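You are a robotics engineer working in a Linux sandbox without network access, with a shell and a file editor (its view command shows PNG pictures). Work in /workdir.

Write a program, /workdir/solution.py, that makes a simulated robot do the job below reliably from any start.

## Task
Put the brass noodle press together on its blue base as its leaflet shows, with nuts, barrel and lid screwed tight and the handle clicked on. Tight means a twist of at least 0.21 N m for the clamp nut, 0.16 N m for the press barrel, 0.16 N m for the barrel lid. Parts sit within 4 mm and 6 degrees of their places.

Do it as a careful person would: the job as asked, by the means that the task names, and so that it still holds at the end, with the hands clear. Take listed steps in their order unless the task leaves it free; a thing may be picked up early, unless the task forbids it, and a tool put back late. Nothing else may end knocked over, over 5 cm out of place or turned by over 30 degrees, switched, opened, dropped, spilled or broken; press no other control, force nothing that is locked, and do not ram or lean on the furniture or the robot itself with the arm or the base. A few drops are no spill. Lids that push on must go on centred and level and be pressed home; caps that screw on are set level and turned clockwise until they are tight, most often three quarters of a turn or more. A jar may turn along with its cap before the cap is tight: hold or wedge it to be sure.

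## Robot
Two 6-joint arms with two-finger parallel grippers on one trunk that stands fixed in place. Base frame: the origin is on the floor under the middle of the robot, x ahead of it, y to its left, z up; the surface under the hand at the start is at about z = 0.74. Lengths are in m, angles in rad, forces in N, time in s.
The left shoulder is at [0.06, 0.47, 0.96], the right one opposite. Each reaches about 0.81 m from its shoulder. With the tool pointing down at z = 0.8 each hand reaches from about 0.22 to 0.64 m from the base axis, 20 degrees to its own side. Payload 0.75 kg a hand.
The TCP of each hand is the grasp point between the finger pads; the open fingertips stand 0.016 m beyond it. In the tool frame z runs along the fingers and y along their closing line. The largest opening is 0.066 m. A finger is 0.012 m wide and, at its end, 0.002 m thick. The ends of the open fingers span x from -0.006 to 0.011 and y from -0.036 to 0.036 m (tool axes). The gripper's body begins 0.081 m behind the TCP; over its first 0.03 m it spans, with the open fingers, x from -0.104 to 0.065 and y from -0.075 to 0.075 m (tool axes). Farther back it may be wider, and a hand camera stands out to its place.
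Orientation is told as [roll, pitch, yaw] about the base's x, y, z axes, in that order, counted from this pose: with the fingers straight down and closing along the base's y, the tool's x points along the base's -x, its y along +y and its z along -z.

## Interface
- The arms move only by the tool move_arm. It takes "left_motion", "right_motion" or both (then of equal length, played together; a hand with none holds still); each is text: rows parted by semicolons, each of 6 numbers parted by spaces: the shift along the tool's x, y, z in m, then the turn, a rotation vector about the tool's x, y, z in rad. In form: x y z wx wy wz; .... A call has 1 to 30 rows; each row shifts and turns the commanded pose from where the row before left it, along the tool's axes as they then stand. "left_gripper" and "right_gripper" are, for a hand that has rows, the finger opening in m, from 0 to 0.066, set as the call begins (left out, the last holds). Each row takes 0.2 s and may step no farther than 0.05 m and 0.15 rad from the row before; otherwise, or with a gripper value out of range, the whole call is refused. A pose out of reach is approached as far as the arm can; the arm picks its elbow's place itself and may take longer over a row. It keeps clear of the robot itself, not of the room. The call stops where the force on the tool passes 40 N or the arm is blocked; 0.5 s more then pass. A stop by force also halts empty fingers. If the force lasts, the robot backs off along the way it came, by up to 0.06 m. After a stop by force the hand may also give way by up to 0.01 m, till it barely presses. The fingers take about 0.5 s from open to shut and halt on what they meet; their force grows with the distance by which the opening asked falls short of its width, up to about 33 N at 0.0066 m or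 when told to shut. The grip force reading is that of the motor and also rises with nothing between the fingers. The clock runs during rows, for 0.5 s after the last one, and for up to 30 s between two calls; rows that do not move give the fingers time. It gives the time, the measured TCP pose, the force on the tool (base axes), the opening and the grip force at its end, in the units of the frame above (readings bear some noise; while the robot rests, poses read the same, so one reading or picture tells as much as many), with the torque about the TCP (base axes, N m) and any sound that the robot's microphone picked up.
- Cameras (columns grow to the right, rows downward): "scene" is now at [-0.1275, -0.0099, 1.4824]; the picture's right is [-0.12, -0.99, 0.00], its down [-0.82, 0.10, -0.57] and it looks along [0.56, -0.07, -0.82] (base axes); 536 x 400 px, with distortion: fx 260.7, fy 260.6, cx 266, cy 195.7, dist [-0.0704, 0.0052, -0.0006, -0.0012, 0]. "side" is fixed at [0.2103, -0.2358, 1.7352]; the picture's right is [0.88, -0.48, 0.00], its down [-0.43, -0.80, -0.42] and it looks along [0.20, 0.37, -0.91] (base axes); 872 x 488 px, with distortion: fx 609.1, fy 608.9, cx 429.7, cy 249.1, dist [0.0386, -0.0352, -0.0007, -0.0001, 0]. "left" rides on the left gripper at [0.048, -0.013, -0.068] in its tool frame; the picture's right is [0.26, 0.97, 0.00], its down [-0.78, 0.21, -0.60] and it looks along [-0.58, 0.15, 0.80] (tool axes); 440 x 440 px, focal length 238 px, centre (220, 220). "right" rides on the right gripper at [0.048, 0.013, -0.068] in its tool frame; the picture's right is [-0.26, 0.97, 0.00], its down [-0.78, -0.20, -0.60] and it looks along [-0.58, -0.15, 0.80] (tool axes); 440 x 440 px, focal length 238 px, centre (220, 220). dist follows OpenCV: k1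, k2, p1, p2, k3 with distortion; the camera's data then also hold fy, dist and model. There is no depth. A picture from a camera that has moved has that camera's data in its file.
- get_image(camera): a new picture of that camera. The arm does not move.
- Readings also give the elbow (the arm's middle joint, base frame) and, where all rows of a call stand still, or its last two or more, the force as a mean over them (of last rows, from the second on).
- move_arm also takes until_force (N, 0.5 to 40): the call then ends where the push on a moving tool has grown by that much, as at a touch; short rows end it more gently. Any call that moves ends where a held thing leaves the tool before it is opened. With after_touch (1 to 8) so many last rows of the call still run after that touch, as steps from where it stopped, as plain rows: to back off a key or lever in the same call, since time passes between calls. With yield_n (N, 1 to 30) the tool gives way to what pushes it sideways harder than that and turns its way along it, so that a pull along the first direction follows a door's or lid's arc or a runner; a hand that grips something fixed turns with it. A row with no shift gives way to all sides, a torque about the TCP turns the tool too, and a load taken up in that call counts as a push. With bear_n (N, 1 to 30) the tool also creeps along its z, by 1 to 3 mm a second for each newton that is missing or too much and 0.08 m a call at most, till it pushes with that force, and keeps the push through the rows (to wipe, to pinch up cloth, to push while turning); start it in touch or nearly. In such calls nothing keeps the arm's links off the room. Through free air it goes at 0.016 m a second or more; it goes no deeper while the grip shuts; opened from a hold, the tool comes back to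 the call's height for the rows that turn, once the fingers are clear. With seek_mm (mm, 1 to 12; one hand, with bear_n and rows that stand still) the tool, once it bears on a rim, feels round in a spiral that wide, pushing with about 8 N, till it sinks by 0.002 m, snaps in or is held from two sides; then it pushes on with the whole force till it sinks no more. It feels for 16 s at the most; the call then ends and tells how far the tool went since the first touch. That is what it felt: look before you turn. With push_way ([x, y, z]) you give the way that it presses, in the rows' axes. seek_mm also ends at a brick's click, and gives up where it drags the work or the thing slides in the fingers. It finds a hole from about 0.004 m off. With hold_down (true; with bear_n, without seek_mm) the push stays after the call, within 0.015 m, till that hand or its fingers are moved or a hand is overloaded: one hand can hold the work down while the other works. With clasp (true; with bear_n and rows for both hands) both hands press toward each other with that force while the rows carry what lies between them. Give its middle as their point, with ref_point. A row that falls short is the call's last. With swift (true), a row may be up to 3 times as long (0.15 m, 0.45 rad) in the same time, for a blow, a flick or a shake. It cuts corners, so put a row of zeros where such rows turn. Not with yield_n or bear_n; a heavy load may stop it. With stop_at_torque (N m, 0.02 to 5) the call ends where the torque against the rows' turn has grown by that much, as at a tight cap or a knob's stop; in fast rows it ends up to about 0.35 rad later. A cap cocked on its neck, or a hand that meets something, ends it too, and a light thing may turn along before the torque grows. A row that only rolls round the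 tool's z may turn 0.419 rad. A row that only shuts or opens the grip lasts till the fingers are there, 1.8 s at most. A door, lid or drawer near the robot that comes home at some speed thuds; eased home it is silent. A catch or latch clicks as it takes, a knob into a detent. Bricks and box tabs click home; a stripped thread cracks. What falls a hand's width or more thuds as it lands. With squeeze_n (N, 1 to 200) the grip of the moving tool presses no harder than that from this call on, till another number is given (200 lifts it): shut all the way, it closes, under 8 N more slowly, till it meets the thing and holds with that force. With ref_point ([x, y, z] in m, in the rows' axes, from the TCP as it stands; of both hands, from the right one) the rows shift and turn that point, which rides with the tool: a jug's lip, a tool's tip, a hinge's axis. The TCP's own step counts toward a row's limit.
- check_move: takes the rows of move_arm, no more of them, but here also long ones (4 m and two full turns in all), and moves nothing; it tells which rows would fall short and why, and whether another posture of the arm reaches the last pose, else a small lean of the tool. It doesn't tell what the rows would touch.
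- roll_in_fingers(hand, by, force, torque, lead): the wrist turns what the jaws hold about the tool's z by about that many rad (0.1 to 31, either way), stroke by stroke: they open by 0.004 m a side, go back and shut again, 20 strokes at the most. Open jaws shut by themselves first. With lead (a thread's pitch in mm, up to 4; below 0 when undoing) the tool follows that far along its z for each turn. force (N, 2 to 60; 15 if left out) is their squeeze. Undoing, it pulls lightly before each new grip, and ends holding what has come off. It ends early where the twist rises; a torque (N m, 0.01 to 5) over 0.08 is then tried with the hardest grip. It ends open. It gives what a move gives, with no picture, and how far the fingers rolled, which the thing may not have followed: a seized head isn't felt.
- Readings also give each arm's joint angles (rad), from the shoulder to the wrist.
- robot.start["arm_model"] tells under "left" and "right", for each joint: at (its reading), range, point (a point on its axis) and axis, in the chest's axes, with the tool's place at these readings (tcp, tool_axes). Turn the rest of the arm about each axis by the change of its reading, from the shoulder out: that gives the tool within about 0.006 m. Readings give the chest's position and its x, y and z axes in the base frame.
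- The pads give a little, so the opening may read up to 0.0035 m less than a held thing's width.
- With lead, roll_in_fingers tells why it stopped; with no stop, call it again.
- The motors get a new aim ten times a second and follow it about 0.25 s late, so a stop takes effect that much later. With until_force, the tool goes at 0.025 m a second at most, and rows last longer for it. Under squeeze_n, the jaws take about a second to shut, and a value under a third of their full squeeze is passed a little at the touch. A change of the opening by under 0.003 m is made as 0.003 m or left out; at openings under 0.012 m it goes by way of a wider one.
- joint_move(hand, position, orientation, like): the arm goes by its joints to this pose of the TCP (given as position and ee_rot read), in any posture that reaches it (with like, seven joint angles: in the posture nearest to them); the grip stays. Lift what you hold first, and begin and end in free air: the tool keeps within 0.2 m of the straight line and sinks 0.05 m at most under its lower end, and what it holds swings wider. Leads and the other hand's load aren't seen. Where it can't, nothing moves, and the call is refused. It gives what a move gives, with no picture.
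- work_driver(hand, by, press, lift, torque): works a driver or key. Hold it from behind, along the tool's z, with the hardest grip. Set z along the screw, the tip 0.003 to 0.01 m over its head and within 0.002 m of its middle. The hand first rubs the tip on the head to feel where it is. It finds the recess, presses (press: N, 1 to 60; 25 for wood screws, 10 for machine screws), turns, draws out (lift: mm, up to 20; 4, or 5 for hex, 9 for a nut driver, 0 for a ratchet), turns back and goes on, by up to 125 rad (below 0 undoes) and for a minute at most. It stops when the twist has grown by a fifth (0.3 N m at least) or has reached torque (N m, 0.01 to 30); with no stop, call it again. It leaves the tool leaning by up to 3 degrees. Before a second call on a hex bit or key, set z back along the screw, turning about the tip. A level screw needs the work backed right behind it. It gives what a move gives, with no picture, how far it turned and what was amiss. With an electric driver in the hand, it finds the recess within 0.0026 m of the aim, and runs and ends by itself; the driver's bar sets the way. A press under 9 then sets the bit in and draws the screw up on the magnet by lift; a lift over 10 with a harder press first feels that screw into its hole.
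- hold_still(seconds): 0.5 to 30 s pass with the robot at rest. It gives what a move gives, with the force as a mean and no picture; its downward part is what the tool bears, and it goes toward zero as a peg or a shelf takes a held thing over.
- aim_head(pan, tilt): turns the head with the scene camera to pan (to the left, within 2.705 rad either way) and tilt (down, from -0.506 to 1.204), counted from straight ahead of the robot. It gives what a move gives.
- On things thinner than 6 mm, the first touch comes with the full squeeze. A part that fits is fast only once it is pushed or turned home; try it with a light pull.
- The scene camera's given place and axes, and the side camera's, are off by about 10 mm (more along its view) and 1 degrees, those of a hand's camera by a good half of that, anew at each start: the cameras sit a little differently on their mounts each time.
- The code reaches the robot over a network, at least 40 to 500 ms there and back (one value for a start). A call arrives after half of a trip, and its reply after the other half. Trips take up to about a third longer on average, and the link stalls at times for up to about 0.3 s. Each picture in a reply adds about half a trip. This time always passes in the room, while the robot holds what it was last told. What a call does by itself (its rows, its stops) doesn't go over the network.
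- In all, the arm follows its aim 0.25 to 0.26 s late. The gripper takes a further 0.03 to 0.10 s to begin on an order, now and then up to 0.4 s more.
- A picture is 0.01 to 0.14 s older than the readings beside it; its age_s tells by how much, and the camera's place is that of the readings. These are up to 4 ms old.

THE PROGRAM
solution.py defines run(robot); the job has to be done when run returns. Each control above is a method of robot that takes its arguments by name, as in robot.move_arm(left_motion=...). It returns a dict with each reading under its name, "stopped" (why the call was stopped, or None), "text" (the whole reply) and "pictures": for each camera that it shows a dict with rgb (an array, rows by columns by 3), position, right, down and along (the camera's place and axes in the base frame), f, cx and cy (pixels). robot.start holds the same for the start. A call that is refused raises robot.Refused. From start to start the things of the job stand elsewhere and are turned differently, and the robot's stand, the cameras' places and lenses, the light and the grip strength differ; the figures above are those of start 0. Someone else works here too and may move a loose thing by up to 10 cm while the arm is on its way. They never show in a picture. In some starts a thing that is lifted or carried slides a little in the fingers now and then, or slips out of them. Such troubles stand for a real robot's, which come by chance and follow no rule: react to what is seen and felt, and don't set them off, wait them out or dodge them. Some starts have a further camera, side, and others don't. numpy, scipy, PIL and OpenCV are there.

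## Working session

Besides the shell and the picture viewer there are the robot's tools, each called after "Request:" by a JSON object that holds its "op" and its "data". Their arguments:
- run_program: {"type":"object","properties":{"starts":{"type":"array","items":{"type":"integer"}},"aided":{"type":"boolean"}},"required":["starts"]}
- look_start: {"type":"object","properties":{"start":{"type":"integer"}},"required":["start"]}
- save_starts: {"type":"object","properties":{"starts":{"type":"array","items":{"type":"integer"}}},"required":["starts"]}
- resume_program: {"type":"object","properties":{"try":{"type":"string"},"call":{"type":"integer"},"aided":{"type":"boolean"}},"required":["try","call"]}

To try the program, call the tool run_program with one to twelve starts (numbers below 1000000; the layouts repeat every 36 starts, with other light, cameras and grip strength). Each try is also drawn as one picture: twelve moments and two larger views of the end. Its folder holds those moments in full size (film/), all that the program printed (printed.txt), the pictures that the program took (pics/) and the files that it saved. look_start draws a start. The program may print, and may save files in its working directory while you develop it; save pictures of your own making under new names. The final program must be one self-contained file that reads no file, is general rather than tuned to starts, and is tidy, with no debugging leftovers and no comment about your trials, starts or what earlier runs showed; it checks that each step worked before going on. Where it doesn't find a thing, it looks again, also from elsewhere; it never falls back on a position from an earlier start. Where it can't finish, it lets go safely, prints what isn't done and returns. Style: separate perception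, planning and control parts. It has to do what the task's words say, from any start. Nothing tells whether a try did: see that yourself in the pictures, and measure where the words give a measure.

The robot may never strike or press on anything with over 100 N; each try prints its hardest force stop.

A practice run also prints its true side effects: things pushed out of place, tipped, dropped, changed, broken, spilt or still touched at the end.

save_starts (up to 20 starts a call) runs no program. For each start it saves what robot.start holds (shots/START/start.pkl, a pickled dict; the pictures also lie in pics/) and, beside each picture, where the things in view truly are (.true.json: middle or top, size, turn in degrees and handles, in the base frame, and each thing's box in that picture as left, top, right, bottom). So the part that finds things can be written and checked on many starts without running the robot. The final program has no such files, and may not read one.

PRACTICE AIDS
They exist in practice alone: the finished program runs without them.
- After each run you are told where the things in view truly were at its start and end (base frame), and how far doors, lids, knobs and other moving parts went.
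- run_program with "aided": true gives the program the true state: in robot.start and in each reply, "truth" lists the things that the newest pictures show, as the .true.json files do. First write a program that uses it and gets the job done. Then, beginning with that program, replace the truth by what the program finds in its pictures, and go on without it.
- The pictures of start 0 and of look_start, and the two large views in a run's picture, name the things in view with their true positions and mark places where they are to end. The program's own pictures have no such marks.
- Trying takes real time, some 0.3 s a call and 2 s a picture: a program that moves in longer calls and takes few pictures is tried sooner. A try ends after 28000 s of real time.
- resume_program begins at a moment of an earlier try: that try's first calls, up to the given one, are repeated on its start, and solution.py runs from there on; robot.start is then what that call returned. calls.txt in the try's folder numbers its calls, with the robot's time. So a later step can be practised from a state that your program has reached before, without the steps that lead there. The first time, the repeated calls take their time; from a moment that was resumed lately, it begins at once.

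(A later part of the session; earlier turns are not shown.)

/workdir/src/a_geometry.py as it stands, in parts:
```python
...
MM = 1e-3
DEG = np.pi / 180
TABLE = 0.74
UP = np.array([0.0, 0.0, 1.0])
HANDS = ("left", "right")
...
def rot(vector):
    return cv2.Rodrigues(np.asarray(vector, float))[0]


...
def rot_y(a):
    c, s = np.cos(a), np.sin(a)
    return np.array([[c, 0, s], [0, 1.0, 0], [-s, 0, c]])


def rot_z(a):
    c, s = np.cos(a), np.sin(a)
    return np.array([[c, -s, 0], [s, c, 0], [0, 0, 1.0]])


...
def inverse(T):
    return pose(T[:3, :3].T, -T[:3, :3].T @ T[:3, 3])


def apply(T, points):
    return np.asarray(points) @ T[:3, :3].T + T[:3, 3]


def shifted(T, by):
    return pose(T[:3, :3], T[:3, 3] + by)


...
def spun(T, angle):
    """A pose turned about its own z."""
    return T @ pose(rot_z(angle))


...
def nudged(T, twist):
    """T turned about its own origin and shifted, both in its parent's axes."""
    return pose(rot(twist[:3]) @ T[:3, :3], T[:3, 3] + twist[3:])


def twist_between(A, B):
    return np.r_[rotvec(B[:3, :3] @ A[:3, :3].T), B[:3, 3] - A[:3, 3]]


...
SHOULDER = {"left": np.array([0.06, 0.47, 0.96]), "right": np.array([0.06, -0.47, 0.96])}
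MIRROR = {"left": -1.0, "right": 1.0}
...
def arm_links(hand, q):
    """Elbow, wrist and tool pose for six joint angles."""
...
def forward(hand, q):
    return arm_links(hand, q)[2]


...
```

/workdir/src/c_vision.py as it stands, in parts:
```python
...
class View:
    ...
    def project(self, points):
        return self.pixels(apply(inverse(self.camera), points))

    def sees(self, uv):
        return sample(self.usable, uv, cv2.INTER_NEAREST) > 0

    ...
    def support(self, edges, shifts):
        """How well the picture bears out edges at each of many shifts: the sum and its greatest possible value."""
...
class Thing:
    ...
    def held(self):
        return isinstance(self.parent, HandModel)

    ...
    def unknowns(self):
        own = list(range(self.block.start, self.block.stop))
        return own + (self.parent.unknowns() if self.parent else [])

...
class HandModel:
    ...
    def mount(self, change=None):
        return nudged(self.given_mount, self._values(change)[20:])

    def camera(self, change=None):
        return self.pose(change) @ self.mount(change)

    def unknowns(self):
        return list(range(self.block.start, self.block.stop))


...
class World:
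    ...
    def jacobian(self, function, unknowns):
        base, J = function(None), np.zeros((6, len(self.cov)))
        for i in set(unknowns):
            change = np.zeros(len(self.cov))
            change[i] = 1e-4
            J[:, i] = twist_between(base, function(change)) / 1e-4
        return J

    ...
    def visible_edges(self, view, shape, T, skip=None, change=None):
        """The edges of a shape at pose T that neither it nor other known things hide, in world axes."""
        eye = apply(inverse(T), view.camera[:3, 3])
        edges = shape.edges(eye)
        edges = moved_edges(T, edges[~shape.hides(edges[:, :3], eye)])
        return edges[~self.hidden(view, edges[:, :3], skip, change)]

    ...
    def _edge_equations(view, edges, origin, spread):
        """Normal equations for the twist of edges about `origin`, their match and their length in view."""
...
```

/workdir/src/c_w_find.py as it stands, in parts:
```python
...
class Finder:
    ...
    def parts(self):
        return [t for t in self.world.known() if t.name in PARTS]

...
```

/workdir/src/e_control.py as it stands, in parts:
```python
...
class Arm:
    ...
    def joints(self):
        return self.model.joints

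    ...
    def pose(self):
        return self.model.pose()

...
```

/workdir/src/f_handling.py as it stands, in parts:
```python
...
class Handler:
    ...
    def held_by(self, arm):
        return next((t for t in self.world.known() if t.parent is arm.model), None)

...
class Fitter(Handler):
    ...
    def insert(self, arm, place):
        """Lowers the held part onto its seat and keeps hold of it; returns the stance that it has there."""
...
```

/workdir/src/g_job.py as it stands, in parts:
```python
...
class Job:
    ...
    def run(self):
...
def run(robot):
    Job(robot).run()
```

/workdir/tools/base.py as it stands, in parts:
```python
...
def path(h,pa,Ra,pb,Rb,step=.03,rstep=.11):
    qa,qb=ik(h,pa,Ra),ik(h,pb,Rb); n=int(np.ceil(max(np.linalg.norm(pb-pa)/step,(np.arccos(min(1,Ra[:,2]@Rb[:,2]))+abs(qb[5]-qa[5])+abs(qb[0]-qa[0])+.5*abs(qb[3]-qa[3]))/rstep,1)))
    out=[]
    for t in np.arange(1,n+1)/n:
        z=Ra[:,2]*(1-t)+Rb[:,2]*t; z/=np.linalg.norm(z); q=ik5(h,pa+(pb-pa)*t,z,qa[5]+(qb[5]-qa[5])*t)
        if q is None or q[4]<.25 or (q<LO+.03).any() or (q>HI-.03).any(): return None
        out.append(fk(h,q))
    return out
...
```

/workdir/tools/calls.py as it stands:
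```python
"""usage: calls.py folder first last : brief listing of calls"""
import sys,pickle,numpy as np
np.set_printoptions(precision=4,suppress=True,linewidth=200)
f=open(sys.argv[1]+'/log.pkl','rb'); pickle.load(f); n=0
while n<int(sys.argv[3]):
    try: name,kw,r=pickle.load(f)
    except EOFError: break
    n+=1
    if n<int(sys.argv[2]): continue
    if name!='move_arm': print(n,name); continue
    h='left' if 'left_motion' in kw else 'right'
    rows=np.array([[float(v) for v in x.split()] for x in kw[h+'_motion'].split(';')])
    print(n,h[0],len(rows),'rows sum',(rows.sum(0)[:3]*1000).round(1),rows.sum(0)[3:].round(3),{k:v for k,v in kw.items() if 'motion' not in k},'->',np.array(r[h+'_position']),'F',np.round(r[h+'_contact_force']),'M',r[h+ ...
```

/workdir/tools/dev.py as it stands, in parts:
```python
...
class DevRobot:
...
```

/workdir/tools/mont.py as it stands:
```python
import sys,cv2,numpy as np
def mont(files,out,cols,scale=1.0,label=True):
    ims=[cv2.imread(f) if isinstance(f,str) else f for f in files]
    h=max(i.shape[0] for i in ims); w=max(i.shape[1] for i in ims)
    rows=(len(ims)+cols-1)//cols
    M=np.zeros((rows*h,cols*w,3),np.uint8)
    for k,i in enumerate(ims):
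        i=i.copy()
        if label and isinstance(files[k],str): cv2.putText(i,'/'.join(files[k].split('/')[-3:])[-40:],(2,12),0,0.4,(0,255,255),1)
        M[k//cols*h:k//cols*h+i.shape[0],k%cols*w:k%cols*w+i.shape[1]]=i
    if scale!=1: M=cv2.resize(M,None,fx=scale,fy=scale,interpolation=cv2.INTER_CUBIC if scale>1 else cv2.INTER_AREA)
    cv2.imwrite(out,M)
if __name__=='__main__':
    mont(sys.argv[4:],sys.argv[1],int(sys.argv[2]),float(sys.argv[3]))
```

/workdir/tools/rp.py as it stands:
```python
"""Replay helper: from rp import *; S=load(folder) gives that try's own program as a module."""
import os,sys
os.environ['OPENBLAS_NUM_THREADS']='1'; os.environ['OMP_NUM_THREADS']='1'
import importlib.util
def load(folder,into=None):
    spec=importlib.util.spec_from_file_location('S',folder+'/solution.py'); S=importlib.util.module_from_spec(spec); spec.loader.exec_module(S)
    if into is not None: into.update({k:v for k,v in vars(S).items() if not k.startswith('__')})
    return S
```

```bash
cd /workdir && grep -n "fit barrel" runs/019_start116/dev.txt | head -1; awk '/fit barrel/{f=1} f' runs/019_start116/dev.txt | head -42 | cut -c1-200; echo ======; awk '/fit nut 1/{f=1} f' runs/019_start143/dev.txt | head -42 | cut -c1-200
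```

```text
214:397 t856 fit barrel 
397 t856 fit barrel 
397 t856  find_missing 
397 t856  pick move(barrel left c3.7 tilt41 ->[0.377 0.108] lying) 
397 t856   approach move(barrel left c3.7 tilt41 ->[0.377 0.108] lying) 0.035 
402        look l 0.3deg 3.1mm ba:0.58
407    TROUBLE in pick the fingers came down on something at the barrel 
407   TROUBLE in fit the fingers came down on something at the barrel 
407 t913 clear_hands 
407 t913  let_go left w63.2 F[11 -5 10] M-0.10
410 t916 fit barrel 
410 t916  find_missing 
410 t916  pick move(barrel left c5.1 tilt41 ->[0.377 0.108] lying) 
410 t916   approach move(barrel left c5.1 tilt41 ->[0.377 0.108] lying) 0.035 
412        look l 0.0deg 0.1mm ba:0.47 ba!MISSED0.17
412     TROUBLE in approach the barrel is not where it was 
412    TROUBLE in pick the barrel is not where it was 
412   TROUBLE in fit the barrel is not where it was 
412 t947 clear_hands 
413 t949 fit barrel 
413 t949  find_missing 
415        look l 0.2deg 0.8mm ba:0.77
417        look l 0.2deg 1.3mm ba:0.74 di:0.64 br:0.75 nu1:0.67 nu2:0.43 di:0.71 pl:0.73 li:0.79 ha:0.68
419        look l 0.1deg 1.1mm ba:0.62 br:0.75 nu2:0.59
419 t962   find_on_press barrel 
422        look r 0.1deg 0.7mm ba:0.86 pl:0.70 li:0.77
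424        look r 0.1deg 0.2mm pl:0.60
426        look r 0.2deg 0.8mm ba:0.81 di:0.57 br:0.70 nu1:0.54 nu2:0.55 di:0.60 pl:0.57 li:0.74
428        look r 0.1deg 0.7mm ba:0.82 li:0.77
430        look r 0.1deg 0.3mm ba:0.74 di:0.62 br:0.80 nu1:0.60 nu2:0.63 li:0.75 ha:0.62
432        look r 0.1deg 0.8mm ba:0.75 di:0.64 br:0.77 nu1:0.63 nu2:0.56 di:0.66 pl:0.57 li:0.76 ha:0.65
434        look r 0.1deg 0.7mm ba:0.62 di:0.71 br:0.61 nu1:0.35 nu2:0.60 di:0.63 pl:0.70 li:0.72 ha:0.53
436        look r 0.1deg 0.7mm ba:0.64 di:0.81 br:0.71 nu1:0.40 di:0.69 pl:0.59 li:0.77
439        look l 0.1deg 0.7mm ba:0.75 di:0.64 br:0.75 pl:0.70
441        look l 0.2deg 0.4mm ba:0.71
443        look l 0.2deg 1.1mm ba:0.68 di:0.61 br:0.77 nu1:0.71 nu2:0.49 di:0.63 pl:0.72 li:0.79 ha:0.57
445        look l 0.1deg 0.4mm ba:0.69
445    TROUBLE in find_missing the barrel is not to be found 
445   TROUBLE in fit the barrel is not to be found 
445 t1041 clear_hands 
446 t1045 fit barrel 
446 t1045  find_missing 
449        look r 0.2deg 0.5mm ba:0.86 pl:0.70 li:0.75
======
101 t225 fit nut 1 
101 t225  find_missing 
101 t225  pick move(nut 1 left c0.0 tilt0 ->[0.377 0.065] up) 
101 t225   approach move(nut 1 left c0.0 tilt0 ->[0.377 0.065] up) 0.035 
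103        look l 0.2deg 1.4mm ba:0.54 br:0.73 nu1:0.64
111        look l 0.1deg 0.2mm ba:0.58 nu1*0.55
111 t243  put_down left 
113        look l 0.2deg 1.0mm ba:0.62 di:0.53 nu1*0.63 nu2:0.61 ba:0.51 li:0.75
115 t251   let_go left w28.8 F[0 2 3] M0.04
119        look l 0.2deg 0.8mm ba:0.58 di:0.64 nu1:0.74 nu2:0.63 ba:0.67 pl:0.61 li:0.66
      after put_down w43.8 F[ 0  1 -5] M0.07
119 t254  find_missing 
119 t254  pick move(nut 1 right c4.7 tilt38 ->seat) 
119 t254   approach move(nut 1 right c4.7 tilt38 ->seat) 0.035 
124        look r 0.4deg 1.9mm ba:0.66 di:0.62 br:0.71 nu1:0.69 nu2:0.46 pl:0.62
130        look r 0.1deg 0.3mm ba:0.66 br:0.70 nu1*0.59 nu2:0.36
130 t283  insert right 
133        look r 0.2deg 0.8mm ba:0.70 di:0.80 br:0.59 nu1*0.54
133 t292   _pass_gate right nut 1 0.109 0.104 
136        look r 0.2deg 1.2mm ba:0.68 di:0.75 br:0.61 nu1*0.56
141 t301    _wiggle right nut 1 0.1065 w27.0 F[ 0 -1  5] M-0.01 nut 1[-78.2  -0.6 109. ] lean[0.  0.3]
      after _wiggle w27.0 F[25 18 -4] M-0.02 nut 1[-78.3   0.6 103.1] lean[0.4 0.5]
      after _pass_gate w27.0 F[25 18 -4] M-0.02 nut 1[-78.3   0.6 103.1] lean[0.4 0.5]
      after insert w27.0 F[-11  -4  -2] M-0.05
147 t312  _turn right nut 1 1.222 
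148 t315   let_go right w27.0 F[-13 -13   1] M0.10
      turned 82 
150 t317  inspect right nut 1 
152        look r 0.1deg 1.6mm ba!MISSED0.24 di:0.10 br:0.17 nu1:0.19 nu2:0.72 ba:0.76
152    TROUBLE in inspect the nut 1 sits askew w44.1 F[-3 -2 -5] M-0.05 nut 1[-78.2   4.5 103.8] lean[-0.1 -1.4]
152   TROUBLE in fit the nut 1 sits askew 
152 t319 clear_hands 
157        look l 0.1deg 0.6mm ba!MISSED0.66 br:0.72 pl:0.67
159        look l 0.3deg 1.3mm ba!MISSED0.59 di:0.49 br:0.64 nu1:0.61 di:0.64 ba:0.62 pl:0.68 li:0.66 ha:0.51
159 t341 fit nut 1 
159 t341  find_missing 
161        look l 0.1deg 0.8mm ba!MISSED0.59 di:0.65 br:0.73 nu1:0.64
163        look l 0.3deg 0.7mm ba!MISSED0.59 di:0.66 br:0.79 di:0.68 ba:0.62 pl:0.64 li:0.72 ha:0.58
165        look l 0.2deg 0.8mm ba!MISSED0.59 di:0.81 br:0.67
167        look l 0.2deg 0.6mm ba!MISSED0.59 di:0.68 br:0.71 nu1:0.67 nu2:0.65 ba:0.59 li:0.70
169        look l 0.2deg 0.6mm ba!MISSED0.59 di:0.59 br:0.75 di:0.66 pl:0.61 li:0.70 ha:0.55
171        look l 0.2deg 0.5mm ba!MISSED0.59 br:0.73 pl:0.72
```

```bash
cd /workdir && awk '/fit nut 1/{f=1} f' runs/019_start122/dev.txt | head -50 | cut -c1-200
```

```text
85 t199 fit nut 1 
85 t199  find_missing 
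85 t199  pick move(nut 1 right c4.0 tilt37 ->seat) 
85 t199   approach move(nut 1 right c4.0 tilt37 ->seat) 0.035 
90        look r 0.6deg 2.3mm ba:0.30 nu1:0.45(17.2mm 0.0deg) pl!MISSED0.14 ha:0.25
90     TROUBLE in approach the nut 1 is not where it was 
90    TROUBLE in pick the nut 1 is not where it was 
90   TROUBLE in fit the nut 1 is not where it was 
90 t222 clear_hands 
91 t225 fit nut 1 
91 t225  find_missing 
93        look r 0.5deg 1.0mm ba:0.67 di:0.57 br:0.70 nu1:0.17 di:0.55 ba:0.60 li:0.80 ha:0.59
95        look r 0.2deg 3.0mm ba:0.73 br:0.66 nu1:0.12 nu2:0.70 di:0.61 ba:0.74 ha:0.64
97        look r 0.4deg 3.7mm ba:0.47 di:0.75 nu1:0.20 nu2:0.69 di:0.56 ba:0.74 li:0.80 ha:0.73
      things base [0.505 0.095 0.794]; dish [0.504 0.095 0.772]; bridge [0.506 0.095 0.834]; nut 1 [ 0.436 -0.128  0.748]; nut 2 [0.368 0.073 0.747]; die [0.354 0.009 0.748]; barrel [ 0.56  -0.086  0.
97 t238  pick move(nut 1 right c4.0 tilt38 ->seat) 
97 t238   approach move(nut 1 right c4.0 tilt38 ->seat) 0.035 
99        look r 0.7deg 1.4mm nu1:0.34(9.1mm 0.0deg) nu2!MISSED0.28 di:0.38(14.1mm 0.0deg) ba:0.39 pl:0.51
99     TROUBLE in approach the nut 1 is not where it was 
99    TROUBLE in pick the nut 1 is not where it was 
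99   TROUBLE in fit the nut 1 is not where it was 
99 t248 clear_hands 
100 t251 fit nut 1 
100 t251  find_missing 
104        look l 0.3deg 2.1mm ba:0.61 di:0.55 br:0.78 nu1:0.34 di:0.15 ba:0.64 pl:0.70 li:0.73
106        look l 0.2deg 0.9mm ba:0.54 di:0.82 br:0.72 di:0.19 ba:0.71 pl:0.65 ha:0.65
108        look l 0.1deg 0.7mm ba:0.63 di:0.56 br:0.62 nu1:0.16 di:0.60(14.5mm 0.0deg) pl:0.76
      things base [0.505 0.095 0.795]; dish [0.504 0.095 0.773]; bridge [0.506 0.095 0.834]; nut 1 [ 0.444 -0.125  0.748]; nut 2 [0.369 0.074 0.748]; die [0.354 0.009 0.748]; barrel [ 0.56  -0.086  0.
108 t274  pick move(nut 1 right c4.6 tilt38 ->seat) 
108 t274   approach move(nut 1 right c4.6 tilt38 ->seat) 0.035 
112        look r 0.3deg 1.2mm ba:0.38 di:0.15 br:0.10 nu1:0.33(6.5mm 0.0deg) ba!MISSED0.13 pl!MISSED0.29
115    TROUBLE in pick the fingers came down on something at the nut 1 
115   TROUBLE in fit the fingers came down on something at the nut 1 
115 t298 clear_hands 
115 t298  let_go right w45.1 F[-13 -13  18] M0.23
118 t302 fit nut 1 
118 t302  find_missing 
120        look r 0.1deg 0.6mm ba:0.57 nu1:0.16 pl:0.69 li:0.80
122        look r 0.3deg 3.0mm ba:0.74 di:0.72 br:0.59 nu1:0.16 di:0.63 pl:0.61 li:0.77 ha:0.73
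124        look r 0.2deg 2.7mm ba:0.82 nu1!MISSED0.13 li:0.77 ha:0.65
124    TROUBLE in find_missing the nut 1 is not to be found 
124   TROUBLE in fit the nut 1 is not to be found 
124 t315 clear_hands 
125 t319 fit nut 1 
125 t319  find_missing 
127        look r 0.3deg 2.2mm ba:0.69 br:0.61 di:0.66 ba:0.69 pl:0.53 li:0.74
129        look r 0.1deg 3.5mm ba:0.75 di:0.69 br:0.66 nu2:0.73 di:0.67 ba:0.70 pl:0.62 li:0.76 ha:0.72
131        look r 0.3deg 4.3mm ba:0.66 br:0.64 ba:0.70 pl:0.59 li:0.81 ha:0.77
      things base [0.505 0.095 0.794]; dish [0.504 0.095 0.772]; bridge [0.505 0.095 0.833]; nut 1 [ 0.447 -0.141  0.748]; nut 2 [0.369 0.073 0.747]; die [0.354 0.009 0.748]; barrel [ 0.56  -0.086  0.
131 t329  pick move(nut 1 right c5.1 tilt38 ->seat) 
```

```bash
cd /workdir && python tools/mont.py v/m.png 3 1 runs/019_start122/ov0090.jpg runs/019_start122/ov0099.jpg runs/019_start122/ov0112.jpg runs/019_start143/ov0136.jpg runs/019_start143/ov0152.jpg runs/019_start143/ov0159.jpg runs/019_start116/ov0402.jpg runs/019_start116/ov0412.jpg runs/019_start116/ov0419.jpg; python tools/calls.py runs/019_start122 86 90 q; python tools/calls.py runs/019_start143 133 152 q;  python tools/calls.py runs/019_start116 399 408 q
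```

```text
86 l 30 rows sum [ 257.1   47.4 -287.4] [-0.128  0.072 -0.91 ] {} -> [0.3947 0.3527 1.1279] F [ 6. -3.  4.] M -0.1 w 0.066 q [ 0.31 -0.09  0.    1.45  0.04  1.63 -0.26]  
87 l 12 rows sum [133.8  33.5 -39.2] [-0.066  0.011 -0.416] {} -> [0.277  0.4346 1.1511] F [ 5. -2.  5.] M -0.13 w 0.066 q [ 0.17 -0.51  0.    1.75 -0.    1.75  0.01]  
88 r 30 rows sum [-227.7  -64.1  173.1] [-0.556 -0.033 -1.829] {'right_gripper': 0.044} -> [ 0.4467 -0.2247  0.9974] F [-12.  -5.  -3.] M -0.06 w 0.0439 q [ 0.39  0.51  0.    1.13  0.42  1.75 -1.59]  
89 r 16 rows sum [ 78.  -59.2 191.9] [-0.115 -0.173 -0.548] {'right_gripper': 0.044} -> [ 0.4514 -0.1519  0.7901] F [2. 1. 2.] M -0.09 w 0.0439 q [ 0.47  1.01  0.    0.98  0.56  1.56 -2.25]  
90 get_image
133 get_image
134 r 3 rows sum [ 8.6 -3.7  6.7] [ 0.003 -0.003  0.011] {} -> [ 0.5916 -0.0522  0.8744] F [4. 3. 3.] M 0.01 w 0.027 q [ 0.56  0.95  0.    0.82  0.51  0.88 -0.77]  
135 r 1 rows sum [-6.4 -3.  -3.9] [ 0.006 -0.015  0.011] {} -> [ 0.5937 -0.0532  0.8756] F [-11.  -5.  -1.] M 0.11 w 0.027 q [ 0.55  0.95  0.    0.8   0.51  0.89 -0.76]  
136 get_image
137 r 1 rows sum [-6.3  8.2 -7.2] [-0.002 -0.007 -0.024] {} -> [ 0.593  -0.0544  0.8716] F [18. 11. -3.] M -0.03 w 0.027 q [ 0.55  0.95  0.    0.82  0.51  0.88 -0.77]  
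138 r 1 rows sum [-0.7  1.9 -1. ] [-0.005  0.002 -0.003] {} -> [ 0.5914 -0.0548  0.8716] F [18. 10. -2.] M 0.01 w 0.027 q [ 0.55  0.94  0.    0.83  0.51  0.88 -0.77]  
139 r 1 rows sum [-2.2 -2.6  1.4] [ 0.002 -0.008 -0.003] {} -> [ 0.5929 -0.0529  0.8778] F [ 1.  2. -1.] M 0.0 w 0.027 q [ 0.55  0.94  0.    0.81  0.51  0.88 -0.77]  
140 r 1 rows sum [15.7  0.4 10.8] [-0.008  0.029  0.026] {} -> [ 0.5916 -0.0536  0.8735] F [4. 3. 2.] M 0.06 w 0.027 q [ 0.55  0.94  0.    0.82  0.51  0.88 -0.77]  
141 r 6 rows sum [ 9.  -0.9  8.5] [-0.001  0.013 -0.015] {} -> [ 0.5923 -0.0535  0.8711] F [-0. -1.  5.] M -0.01 w 0.027 q [ 0.55  0.95  0.    0.83  0.52  0.87 -0.78]  
142 r 6 rows sum [ -8.7  -0.9 -12.7] [ 0.013 -0.01  -0.013] {} -> [ 0.5923 -0.053   0.8708] F [14. 10.  0.] M -0.1 w 0.027 q [ 0.56  0.95  0.    0.82  0.5   0.87 -0.78]  
143 r 6 rows sum [ 5.4 -0.5 10.5] [-0.007  0.012  0.01 ] {} -> [ 0.5923 -0.0531  0.8708] F [-14.  -7.   3.] M 0.07 w 0.027 q [ 0.56  0.95  0.    0.82  0.5   0.87 -0.78]  
144 r 6 rows sum [ -4.2   0.2 -11.5] [ 0.008 -0.013 -0.008] {} -> [ 0.5921 -0.0533  0.871 ] F [19. 12. -1.] M -0.02 w 0.027 q [ 0.56  0.94  0.    0.83  0.51  0.86 -0.79]  
145 r 6 rows sum [ 3.6  0.7 11.9] [-0.009  0.013  0.005] {} -> [ 0.5925 -0.0525  0.87  ] F [-8. -6.  2.] M 0.12 w 0.027 q [ 0.56  0.95  0.    0.82  0.5   0.87 -0.78]  
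146 r 6 rows sum [ -2.9   0.5 -12.5] [ 0.009 -0.013 -0.005] {} -> [ 0.5911 -0.0536  0.8651] F [25. 18. -4.] M -0.02 w 0.027 q [ 0.56  0.95  0.    0.84  0.52  0.85 -0.79]  
147 r 1 rows sum [ 6.7 -4.  11.2] [-0.004  0.012  0.012] {} -> [ 0.591  -0.0535  0.865 ] F [-11.  -4.  -2.] M -0.05 w 0.027 q [ 0.56  0.95  0.    0.83  0.51  0.87 -0.79]  
148 r 12 rows sum [-1.8 10.4  2.4] [ 0.747 -0.045  0.959] {'stop_at_torque': 0.3} -> [ 0.5878 -0.0509  0.8615] F [-13. -13.   1.] M 0.1 w 0.027 q [ 0.8   1.06  0.    0.63 -0.52  1.06  1.08]  
149 r 1 rows sum [-6.3  0.6 -7.4] [-0.024  0.001  0.013] {} -> [ 0.5879 -0.0509  0.8615] F [15. 15. -0.] M 0.0 w 0.027 q [ 0.8   1.05  0.    0.63 -0.52  1.06  1.08]  
150 r 3 rows sum [0. 0. 0.] [0. 0. 0.] {'right_gripper': 0.044} -> [ 0.5868 -0.0507  0.8585] F [15. 16. -1.] M 0.01 w 0.0441 q [ 0.8   1.05  0.    0.64 -0.52  1.05  1.08]  
151 r 2 rows sum [-17.6   4.1 -23.6] [-0.016 -0.007  0.005] {} -> [ 0.5848 -0.05    0.8796] F [-3. -2. -5.] M -0.05 w 0.0441 q [ 0.8   1.03  0.    0.62 -0.49  1.09  1.06]  
152 get_image
399 r 11 rows sum [125.4 -40.  -38.1] [0.09  0.029 0.371] {} -> [ 0.2847 -0.438   1.1542] F [5. 2. 4.] M 0.16 w 0.0548 q [ 0.15 -0.48  0.    1.72 -0.    1.76 -0.01]  
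400 l 30 rows sum [-119.9 -248.9  254.8] [ 0.349 -0.168 -1.326] {'left_gripper': 0.062} -> [0.59   0.1781 1.0124] F [-11.   6.  -3.] M -0.13 w 0.0621 q [0.5  0.51 0.   1.1  0.01 0.96 1.64]  
401 l 16 rows sum [ 26.3  71.1 214.4] [ 0.099  0.109 -0.5  ] {'left_gripper': 0.062} -> [0.6295 0.0584 0.82  ] F [-1. -1.  8.] M 0.02 w 0.0618 q [0.62 1.01 0.   0.9  0.01 0.49 2.23]  
402 get_image
403 l 1 rows sum [ 24.  -11.9 -18. ] [0.012 0.026 0.007] {} -> [0.6224 0.0566 0.8148] F [-3.  2. -2.] M 0.04 w 0.0621 q [0.63 1.01 0.   0.9  0.02 0.52 2.23]  
404 l 1 rows sum [ 6.  -1.  -3.1] [0.002 0.01  0.002] {} -> [0.621  0.0521 0.8189] F [-2.  2. -3.] M 0.01 w 0.0621 q [0.64 1.01 0.   0.89 0.02 0.53 2.23]  
405 l 6 rows sum [-27.7  31.1  42.1] [-0.014 -0.013 -0.001] {} -> [0.6258 0.0524 0.7871] F [-9.  7.  6.] M 0.03 w 0.0624 q [0.63 1.08 0.   0.89 0.03 0.44 2.22]  
406 l 1 rows sum [-6.8 15.7  6.1] [-0.032 -0.019  0.004] {} -> [0.6273 0.0526 0.7861] F [-2.  3.  9.] M -0.08 w 0.0632 q [0.63 1.08 0.   0.89 0.04 0.44 2.21]  
407 l 1 rows sum [-1.7  7.4  2.6] [-0.015 -0.011 -0.012] {} -> [0.6263 0.0522 0.7861] F [11. -5. 10.] M -0.1 w 0.0632 q [0.63 1.08 0.   0.89 0.02 0.43 2.23]  
408 l 1 rows sum [  8.4 -22.3 -12.1] [ 0.047  0.027 -0.003] {} -> [0.6264 0.0523 0.7864] F [ 7. -3.  4.] M -0.08 w 0.0626 q [0.63 1.08 0.   0.89 0.02 0.43 2.23]  
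```

View /workdir/v/m.png

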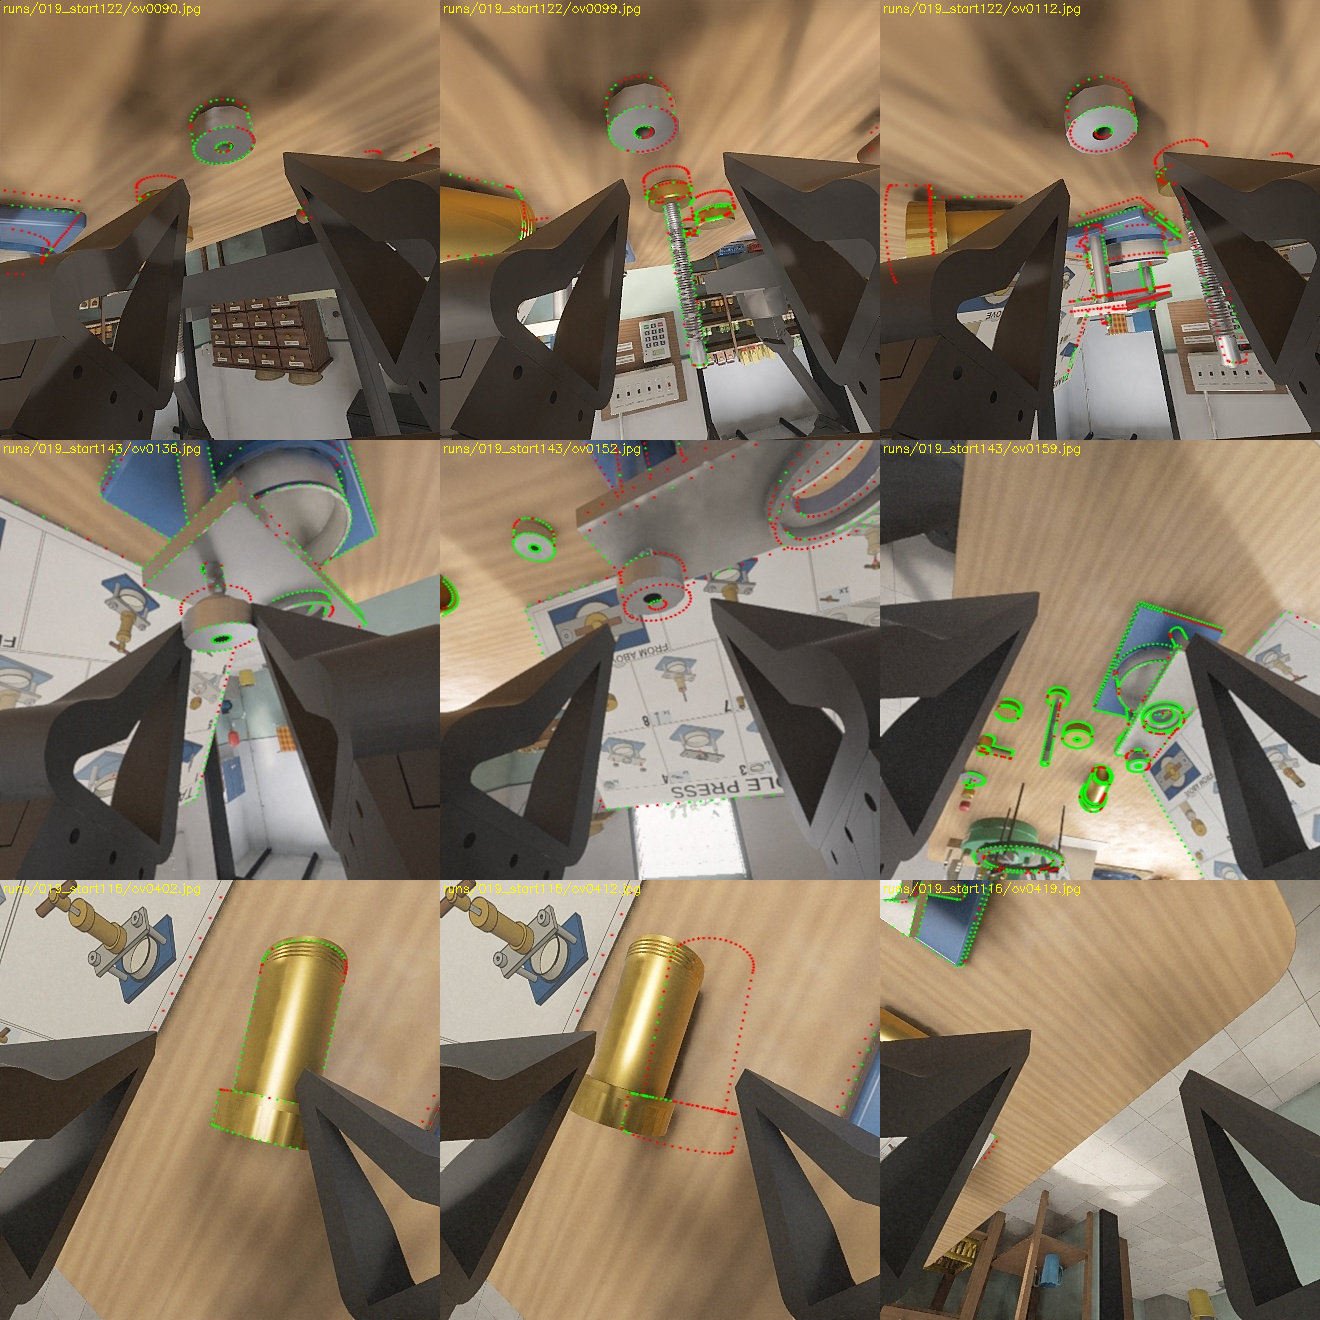

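```bash
cd /workdir && mkdir -p data && cat > tools/cams.py <<'E'
"""Replays a try and stores, per picture, the camera pose relative to the base as the picture alone gives it."""
import sys,pickle; sys.path.insert(0,'tools')
from rp import *
folder=sys.argv[1]
load(folder,globals())
r=DevRobot(None,folder); job=Job(r); W=job.world; out=[]; hist={h:[] for h in HANDS}
call=job.link.call
def call2(name,**k):
    rep=call(name,**k)
    for h in HANDS: hist[h].append(W.hands[h].joints.copy())
    return rep
job.link.call=call2
upd=W.update
def record(view,things):
    things=[t for t in things if not t.held]
    if not things: return
    cam0=view.camera.copy(); 
    for it in range(4):
        H=np.zeros((6,6)); b=np.zeros(6); ms=[]
        for t in things:
            e=W.visible_edges(view,t.shape,t.pose(),t)
            h,bb,m,s=W._edge_equations(view,e,view.camera[:3,3],1.0); H+=h; b+=bb; ms.append((t.name,m,s))
        d=-np.linalg.solve(H+np.diag(1/np.r_[[2*DEG]*3,[8*MM]*3]**2),b)
        view.camera=nudged(view.camera,d)
    h=view.hand.name; held=job.fitter.held_by(job.fitter.arms[h])
    out.append(dict(n=r.n,hand=h,q=view.joints.copy(),cam=view.camera.copy(),base=W['base'].pose(),H=H,ms=ms,held=held.name if held else None,F=np.array(r.last[h+'_contact_force']),M=np.array(r.last[h+'_torque']),cmd=job.fitter.arms[h].command.copy(),hist=np.array(hist[h][-6:]),mount=view.hand.mount(),given=view.hand.given_mount,values=view.hand.values.copy()))
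    view.camera=cam0
follow=job.finder.follow
def f2(view):
    follow(view); record(view,[t for t in job.finder.parts() if not t.missed and t.match>.45 and t.seen>25])
job.finder.follow=f2
al=job.finder.align
def a2(view,*a):
    ok=al(view,*a)
    if ok: record(view,[W['base']])
    return ok
job.finder.align=a2
try: job.run()
except SystemExit as e: print(e)
pickle.dump(out,open('data/cams_%s.pkl'%folder.split('/')[-1],'wb')); print(folder,len(out))
E
(for f in 018_start16 019_start108 019_start116 019_start2; do python tools/cams.py runs/$f | tail -1; done) & (for f in 018_start20 019_start109 018_start21 019_start118; do python tools/cams.py runs/$f | tail -1; done); wait
```

```text
runs/018_start20 86
runs/018_start16 100
runs/019_start109 106
runs/019_start108 140
runs/018_start21 117
runs/019_start118 233
runs/019_start116 162
Still running in the background as job /tmp/bash_jobs.1000/6a70d7e6d854 (pid 5619).
```

```bash
cd /workdir && cat > tools/fitcam.py <<'E'
import sys,pickle,glob,re; sys.path.insert(0,'tools')
from rp import *
load('runs/019_start109',globals())
from scipy.optimize import least_squares
RUNS={'018_start16':([.429,-.028],-89,9999),'018_start20':([.43,.032],74,9999),'018_start21':([.41,.125],-90,470),'019_start108':([.51,.075],-90,9999),'019_start109':([.46,.075],-90,9999),'019_start116':([.497,-.054],-84,9999),'019_start118':([.548,-.023],102,400),'019_start2':([.534,.121],-91,200)}
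def frames(h,q):
    m=MIRROR[h]; R0=rot_z(m*q[0]); S=SHOULDER[h]; el,wr,T=arm_links(h,q); R2=R0@rot_y(q[1]+q[2]); R3=R2@rot_z(m*q[3])
    return [(S,m*UP),(S,R0[:,1]),(el,R0[:,1]),(wr,m*R2[:,2]),(wr,R3[:,1]),(wr,m*T[:3,2])],el,wr,T
def torques(h,q):
    ax,el,wr,T=frames(h,q); S=SHOULDER[h]
    ms=[(.8,(S+el)/2,2),(.9,(el+wr)/2,3),(.9,apply(T,(-.0,0,-.115)),6)]
    return np.array([sum(m*np.cross(c-p,-9.81*UP)@a for m,c,k in ms if i<k) for i,(p,a) in enumerate(ax)])
def jac(h,q,c):
    return np.array([np.r_[a,np.cross(a,c-p)] for p,a in frames(h,q)[0]]).T
def dataset():
    D=[]
    for name,(xy,yaw,upto) in RUNS.items():
        try: rec=pickle.load(open('data/cams_%s.pkl'%name,'rb'))
        except FileNotFoundError: continue
        for h in HANDS:
            rows=[]
            for d in rec:
                if d['hand']!=h or d['n']>upto: continue
                B=pose(rot_z(yaw*DEG),np.r_[xy,TABLE])
                if B[:3,0]@d['base'][:3,0]<0: B=spun(B,np.pi)
                G=B@inverse(d['base']); cam=G@d['cam']; q=d['q']
                pred=forward(h,q)@d['given']; e=twist_between(pred,cam)
                C=np.linalg.inv(d['H']+np.diag(1/np.r_[[20*DEG]*3,[80*MM]*3]**2))*4+np.diag(np.r_[[.1*DEG]*3,[.5*MM]*3]**2)
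                rows.append(dict(d,e=e,C=C,pred=pred,J=jac(h,q,pred[:3,3]),tau=torques(h,q),cam=cam))
            D.append((name,h,rows))
    return D
def fit(h,rows,feats,show=False):
    sp=np.r_[np.array([1,1,1,2,2,4])*DEG,[.4*DEG]*2,.6*DEG,6*MM,4*MM,5*MM,[.5*DEG]*3,[7*MM]*3,[f[2] for f in feats]]
    F=np.array([[f[1](d) for f in feats] for d in rows]).reshape(len(rows),-1)
    Ls=[np.linalg.cholesky(np.linalg.inv(d['C'])).T for d in rows]
    def res(x):
        v=x*sp; out=[]
        for d,f,L in zip(rows,F,Ls):
            q=d['q']+v[:6]
            for k,(j,_,_) in enumerate(feats): q[j]+=v[18+k]*f[k]
            T=pose(rot(v[6:9]),SHOULDER[h]+v[9:12])@shifted(forward(h,q),-SHOULDER[h])@nudged(d['given'],v[12:18])
            out.append(L@twist_between(T,d['cam']))
        return np.r_[np.concatenate(out),x]
    x=np.zeros(len(sp))
    for it in range(3):
        r=res(x); J=np.array([(res(x+1e-3*e)-r)/1e-3 for e in np.eye(len(x))]).T
        w=np.r_[1/np.sqrt(1+(r[:-len(x)]/3)**2) if it else np.ones(len(r)-len(x)),np.ones(len(x))]
        x=x-np.linalg.lstsq(J*w[:,None],r*w,rcond=None)[0]
    r=res(x)[:-len(x)]
    return np.mean(np.minimum(r**2,25)),x*sp,np.array([np.linalg.solve(L,e) for L,e in zip(Ls,r.reshape(-1,6))]),(r.reshape(-1,6)**2).sum(1)
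lin=lambda j:(j,lambda d:d['tau'][j],.02)
sgn=lambda j,t0=.05:(j,lambda d:np.tanh(d['tau'][j]/t0),.02)
def lastdir(d,j):
    for q in d['hist'][::-1]:
        if abs(q[j]-d['q'][j])>.003: return np.sign(d['q'][j]-q[j])
    return 0.
dirn=lambda j:(j,lambda d:lastdir(d,j),.02)
lead=lambda j:(j,lambda d:np.clip((d['cmd']-d['q'])[j]/.004,-1,1),.02)
sin1=lambda j:[(j,lambda d:np.sin(d['q'][j]),.02),(j,lambda d:np.cos(d['q'][j]),.02)]
gain=lambda j:(j,lambda d:d['q'][j],.02)
if __name__=='__main__':
    D=[d for d in dataset() if len(d[2])>25]; base=[lin(1),lin(2)]
    print(' '*12,*['%s%s'%(n[-3:],h[0]) for n,h,_ in D]); print(*[len(r) for _,_,r in D])
    tests={'base':[]}
    for j in (3,4): tests['lin%d'%j]=[lin(j)]; tests['sgn%d'%j]=[sgn(j)]
    for j in range(6): tests['dir%d'%j]=[dirn(j)]; tests['gain%d'%j]=[gain(j)]
    for k,f in tests.items():
        o=[fit(h,rows,base+f) for n,h,rows in D]
        print('%-6s %.2f'%(k,np.mean([x[0] for x in o])),*['%.1f(%+.1f)'%(x[0],x[1][-1]/DEG) for x in o],flush=True)
E
timeout 560 python tools/fitcam.py
```

```text
             t16l t16r t20l t20r t21l 108l 108r 109l 109r 116l 116r 118l 118r
36 64 42 44 70 88 52 65 41 71 91 31 43
base   1.02 0.5(-0.1) 0.3(-0.0) 0.3(+0.0) 0.4(-0.0) 6.5(-0.1) 0.9(-0.1) 1.2(+0.1) 0.8(-0.0) 0.7(-0.1) 0.5(-0.2) 0.3(+0.0) 0.5(+0.1) 0.4(-0.1)
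lin3   1.01 0.5(-0.1) 0.3(-0.1) 0.3(-0.1) 0.4(+0.2) 6.5(-1.0) 0.9(-0.0) 1.2(+0.3) 0.8(-0.0) 0.7(+0.2) 0.4(-0.7) 0.3(+0.1) 0.4(-0.6) 0.4(-0.3)
sgn3   1.01 0.5(-0.0) 0.3(-0.0) 0.3(-0.0) 0.4(+0.1) 6.5(-0.1) 0.9(-0.0) 1.2(+0.1) 0.8(-0.0) 0.7(+0.1) 0.4(-0.2) 0.3(+0.0) 0.4(-0.1) 0.4(-0.0)
lin4   1.02 0.5(+0.3) 0.3(-0.0) 0.2(-0.5) 0.4(-0.2) 6.5(+0.5) 0.9(-0.0) 1.2(-0.3) 0.8(-0.1) 0.7(-0.1) 0.5(+0.3) 0.3(+0.0) 0.5(+0.2) 0.4(-0.3)
sgn4   1.01 0.5(+0.0) 0.3(-0.0) 0.2(-0.1) 0.4(-0.0) 6.4(-0.4) 0.9(+0.0) 1.2(-0.0) 0.8(-0.0) 0.7(-0.0) 0.5(+0.0) 0.3(+0.0) 0.5(+0.1) 0.4(-0.0)
dir0   1.01 0.5(-0.0) 0.3(-0.0) 0.3(+0.0) 0.4(-0.0) 6.4(-0.0) 0.9(+0.0) 1.2(+0.0) 0.8(+0.0) 0.7(-0.0) 0.5(+0.0) 0.3(-0.0) 0.5(+0.0) 0.4(-0.0)
gain0  1.02 0.5(-0.2) 0.3(-0.2) 0.3(+0.0) 0.4(+0.1) 6.5(-0.1) 0.9(-0.2) 1.2(+0.0) 0.8(+0.2) 0.7(+0.0) 0.5(-0.0) 0.3(+0.0) 0.5(-0.0) 0.3(-0.2)
dir1   1.01 0.5(+0.0) 0.3(+0.0) 0.3(-0.0) 0.4(-0.0) 6.5(+0.0) 0.9(-0.0) 1.2(-0.0) 0.8(+0.0) 0.7(+0.0) 0.5(-0.0) 0.3(-0.0) 0.5(+0.0) 0.4(+0.0)
gain1  1.01 0.5(+0.3) 0.3(-0.1) 0.2(-0.4) 0.4(+0.3) 6.5(+0.4) 0.9(-0.3) 1.2(+0.4) 0.8(+0.2) 0.7(+0.2) 0.5(-0.1) 0.3(+0.2) 0.5(+0.2) 0.4(-0.3)
dir2   1.02 0.5(-0.0) 0.3(+0.0) 0.3(-0.0) 0.4(+0.0) 6.5(-0.0) 0.9(-0.0) 1.2(+0.0) 0.8(+0.0) 0.7(-0.0) 0.5(+0.0) 0.3(+0.0) 0.5(+0.0) 0.4(-0.0)
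gain2  1.01 0.5(-0.1) 0.3(+0.2) 0.3(+0.1) 0.4(+0.0) 6.5(+0.3) 0.9(+0.1) 1.2(-0.4) 0.8(+0.0) 0.7(-0.2) 0.5(+0.3) 0.3(+0.1) 0.5(-0.2) 0.4(-0.0)
dir3   1.02 0.5(+0.0) 0.3(+0.0) 0.3(-0.0) 0.4(-0.0) 6.5(-0.1) 0.9(-0.0) 1.2(+0.0) 0.8(+0.0) 0.7(+0.0) 0.5(+0.1) 0.3(+0.0) 0.5(+0.0) 0.4(+0.0)
gain3  1.01 0.5(+0.0) 0.3(+0.1) 0.3(+0.1) 0.4(-0.1) 6.5(+0.4) 0.9(+0.0) 1.2(-0.0) 0.8(+0.0) 0.7(-0.2) 0.5(+0.4) 0.3(-0.0) 0.5(+0.2) 0.4(+0.2)
dir4   1.02 0.5(+0.0) 0.3(-0.0) 0.3(-0.0) 0.4(-0.0) 6.5(-0.0) 0.9(+0.0) 1.2(+0.0) 0.8(+0.0) 0.7(-0.0) 0.5(-0.0) 0.3(-0.0) 0.5(-0.0) 0.4(+0.0)
gain4  1.01 0.5(+0.1) 0.3(-0.2) 0.3(-0.1) 0.4(+0.1) 6.5(-0.5) 0.9(-0.1) 1.2(+0.2) 0.8(+0.0) 0.7(+0.1) 0.5(-0.2) 0.3(-0.1) 0.5(+0.1) 0.4(+0.0)
dir5   1.01 0.5(-0.0) 0.3(+0.1) 0.2(-0.1) 0.4(+0.0) 6.6(+0.2) 0.9(+0.0) 1.2(-0.1) 0.8(-0.1) 0.7(+0.0) 0.5(+0.0) 0.3(+0.1) 0.5(-0.0) 0.4(+0.0)
gain5  1.01 0.5(+0.0) 0.3(+0.0) 0.2(-0.0) 0.4(+0.0) 6.5(-0.0) 0.9(+0.0) 1.2(-0.0) 0.8(-0.0) 0.7(-0.1) 0.5(+0.0) 0.2(+0.1) 0.5(+0.0) 0.3(+0.1)
```

```bash
cd /workdir && cat > v/t2.py <<'E'
import sys; sys.path.insert(0,'tools')
from rp import *
folder=sys.argv[1]; N=int(sys.argv[2])
load(folder,globals())
r=DevRobot(None,folder); job=Job(r); W=job.world
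follow=job.finder.follow
class Done(Exception): pass
def f2(view):
    if r.n<N: return follow(view)
    import pickle; 
    hand=view.hand; np.set_printoptions(precision=2,suppress=True,linewidth=200)
    U=np.r_[[DEG]*3,[MM]*3]
    for h in W.hands.values(): print(h.name,'q',h.values[:6]/DEG,'give',h.values[6:8],'foot',h.values[8:14]/U,'mount',h.values[20:]/U); s=np.sqrt(np.diag(W.cov)[h.block]); print('   sd q',s[:6]/DEG,s[6:8],s[8:14]/U,s[20:]/U)
    base=W['base']; J=W.jacobian(lambda c: inverse(base.pose(c))@hand.camera(c),hand.unknowns()+base.unknowns()); C=J@W.cov@J.T
    print('sd cam rel base',np.sqrt(np.diag(C))/U)
    things=[t for t in job.finder.parts() if not t.held]
    E=np.vstack([W.visible_edges(view,t.shape,t.pose(),t) for t in things]); E=E[view.sees(view.project(E[:,:3]))]
    s=np.arange(-16,17,1.)*MM; sh=np.stack(np.meshgrid(s,s,s),-1).reshape(-1,3)
    sc=np.concatenate([np.divide(*view.support(E[::2],c)) for c in np.array_split(sh,30)]); k=np.argsort(-sc)[:5]; print(sh[k]/MM,sc[k],sc[len(sh)//2])
    raise Done
job.finder.follow=f2
try: job.run()
except Done: pass
E
python v/t2.py runs/019_start122 90 & python v/t2.py runs/019_start143 152 > v/o2; wait; cat v/o2; sed -n 1,10p runs/019_start122/dev.txt | cut -c1-500
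```

```text
left q [ 0.22  0.03 -0.1  -3.01  2.74  3.83] give [-0. -0.] foot [-0.03  0.12 -0.    3.68 -2.66 -0.81] mount [-0.56  0.59  0.12  3.95  0.93  2.55]
   sd q [0.22 0.44 0.33 0.15 0.28 0.21] [0.01 0.02] [0.2  0.24 0.   1.95 1.6  1.67] [0.06 0.06 0.07 0.08 0.15 0.12]
right q [ 0.97 -0.33 -0.9  -1.08 -0.33 -0.43] give [ 0.   -0.01] foot [ 0.01  0.19  0.   -1.19  0.55  4.25] mount [ -0.63   0.71  -0.9   -0.69 -11.71  -3.3 ]
   sd q [0.22 0.44 0.54 0.14 0.56 0.2 ] [0.01 0.02] [0.19 0.18 0.   1.94 1.62 3.31] [0.07 0.06 0.07 0.08 0.15 0.13]
sd cam rel base [0.3  0.34 0.38 1.49 1.65 1.55]
[[-7.  8.  5.]
 [-8.  9.  4.]
 [-6.  8.  5.]
 [-5.  7.  6.]
 [-7.  9.  4.]] [0.78 0.77 0.77 0.76 0.75] 0.21258069949535688
left q [-0.53  0.14  0.05  3.65 -1.11  1.18] give [-0.  0.] foot [-0.02 -0.39  0.    2.31 -1.09 -0.24] mount [ 0.28  0.34 -0.16 -0.35 -6.01 -4.3 ]
   sd q [0.19 0.43 0.32 0.13 0.19 0.17] [0.01 0.02] [0.19 0.22 0.   1.96 1.6  1.54] [0.06 0.06 0.06 0.09 0.14 0.13]
right q [-0.18 -0.01  0.24 -1.23 -0.25 -3.8 ] give [-0. -0.] foot [-0.32 -0.02 -0.   -3.42 -2.4   2.68] mount [ 0.2  -0.36 -0.32  2.97 -0.32 -6.71]
   sd q [0.19 0.42 0.41 0.1  0.24 0.16] [0.01 0.02] [0.16 0.18 0.   1.7  1.58 1.68] [0.06 0.06 0.07 0.09 0.15 0.14]
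sd cam rel base [0.27 0.27 0.32 1.35 1.31 1.37]
[[-1. -1. -4.]
 [-2. -1. -3.]
 [ 0. -1. -5.]
 [-2. -1. -4.]
 [-1.  0. -4.]] [0.63 0.61 0.59 0.58 0.58] 0.32833694492301124
0 t0 survey 
12        look l 0.5deg 1.1mm ba:0.59
14        look l 1.0deg 0.5mm ba:0.68
16        look l 0.1deg 0.2mm ba:0.64
25        look r 0.0deg 0.0mm
27        look r 0.6deg 2.4mm ba:0.64(1.9mm 0.5deg)
29        look r 0.3deg 3.2mm ba:0.73
31        look r 0.4deg 1.5mm ba:0.68
33        look r 0.0deg 0.0mm
      things base [0.505 0.095 0.794]; dish [0.489 0.304 0.755]; bridge [0.347 0.227 0.749]; nut 1 [ 0.447 -0.141  0.748]; nut 2 [0.369 0.074 0.747]; die [0.355 0.009 0.748]; barrel [ 0.56  -0.085  0.767]L; plunger [ 0.418 -0.054  0.803]; lid [ 0.588 -0.194  0.75 ]; handle [ 0.319 -0.17   0.754]; leaflet [0.736 0.17  0.873]; stand [ 0.49  -0.378  0.812]; spreader [ 0.334 -0.314  0.755] cpu 32
```

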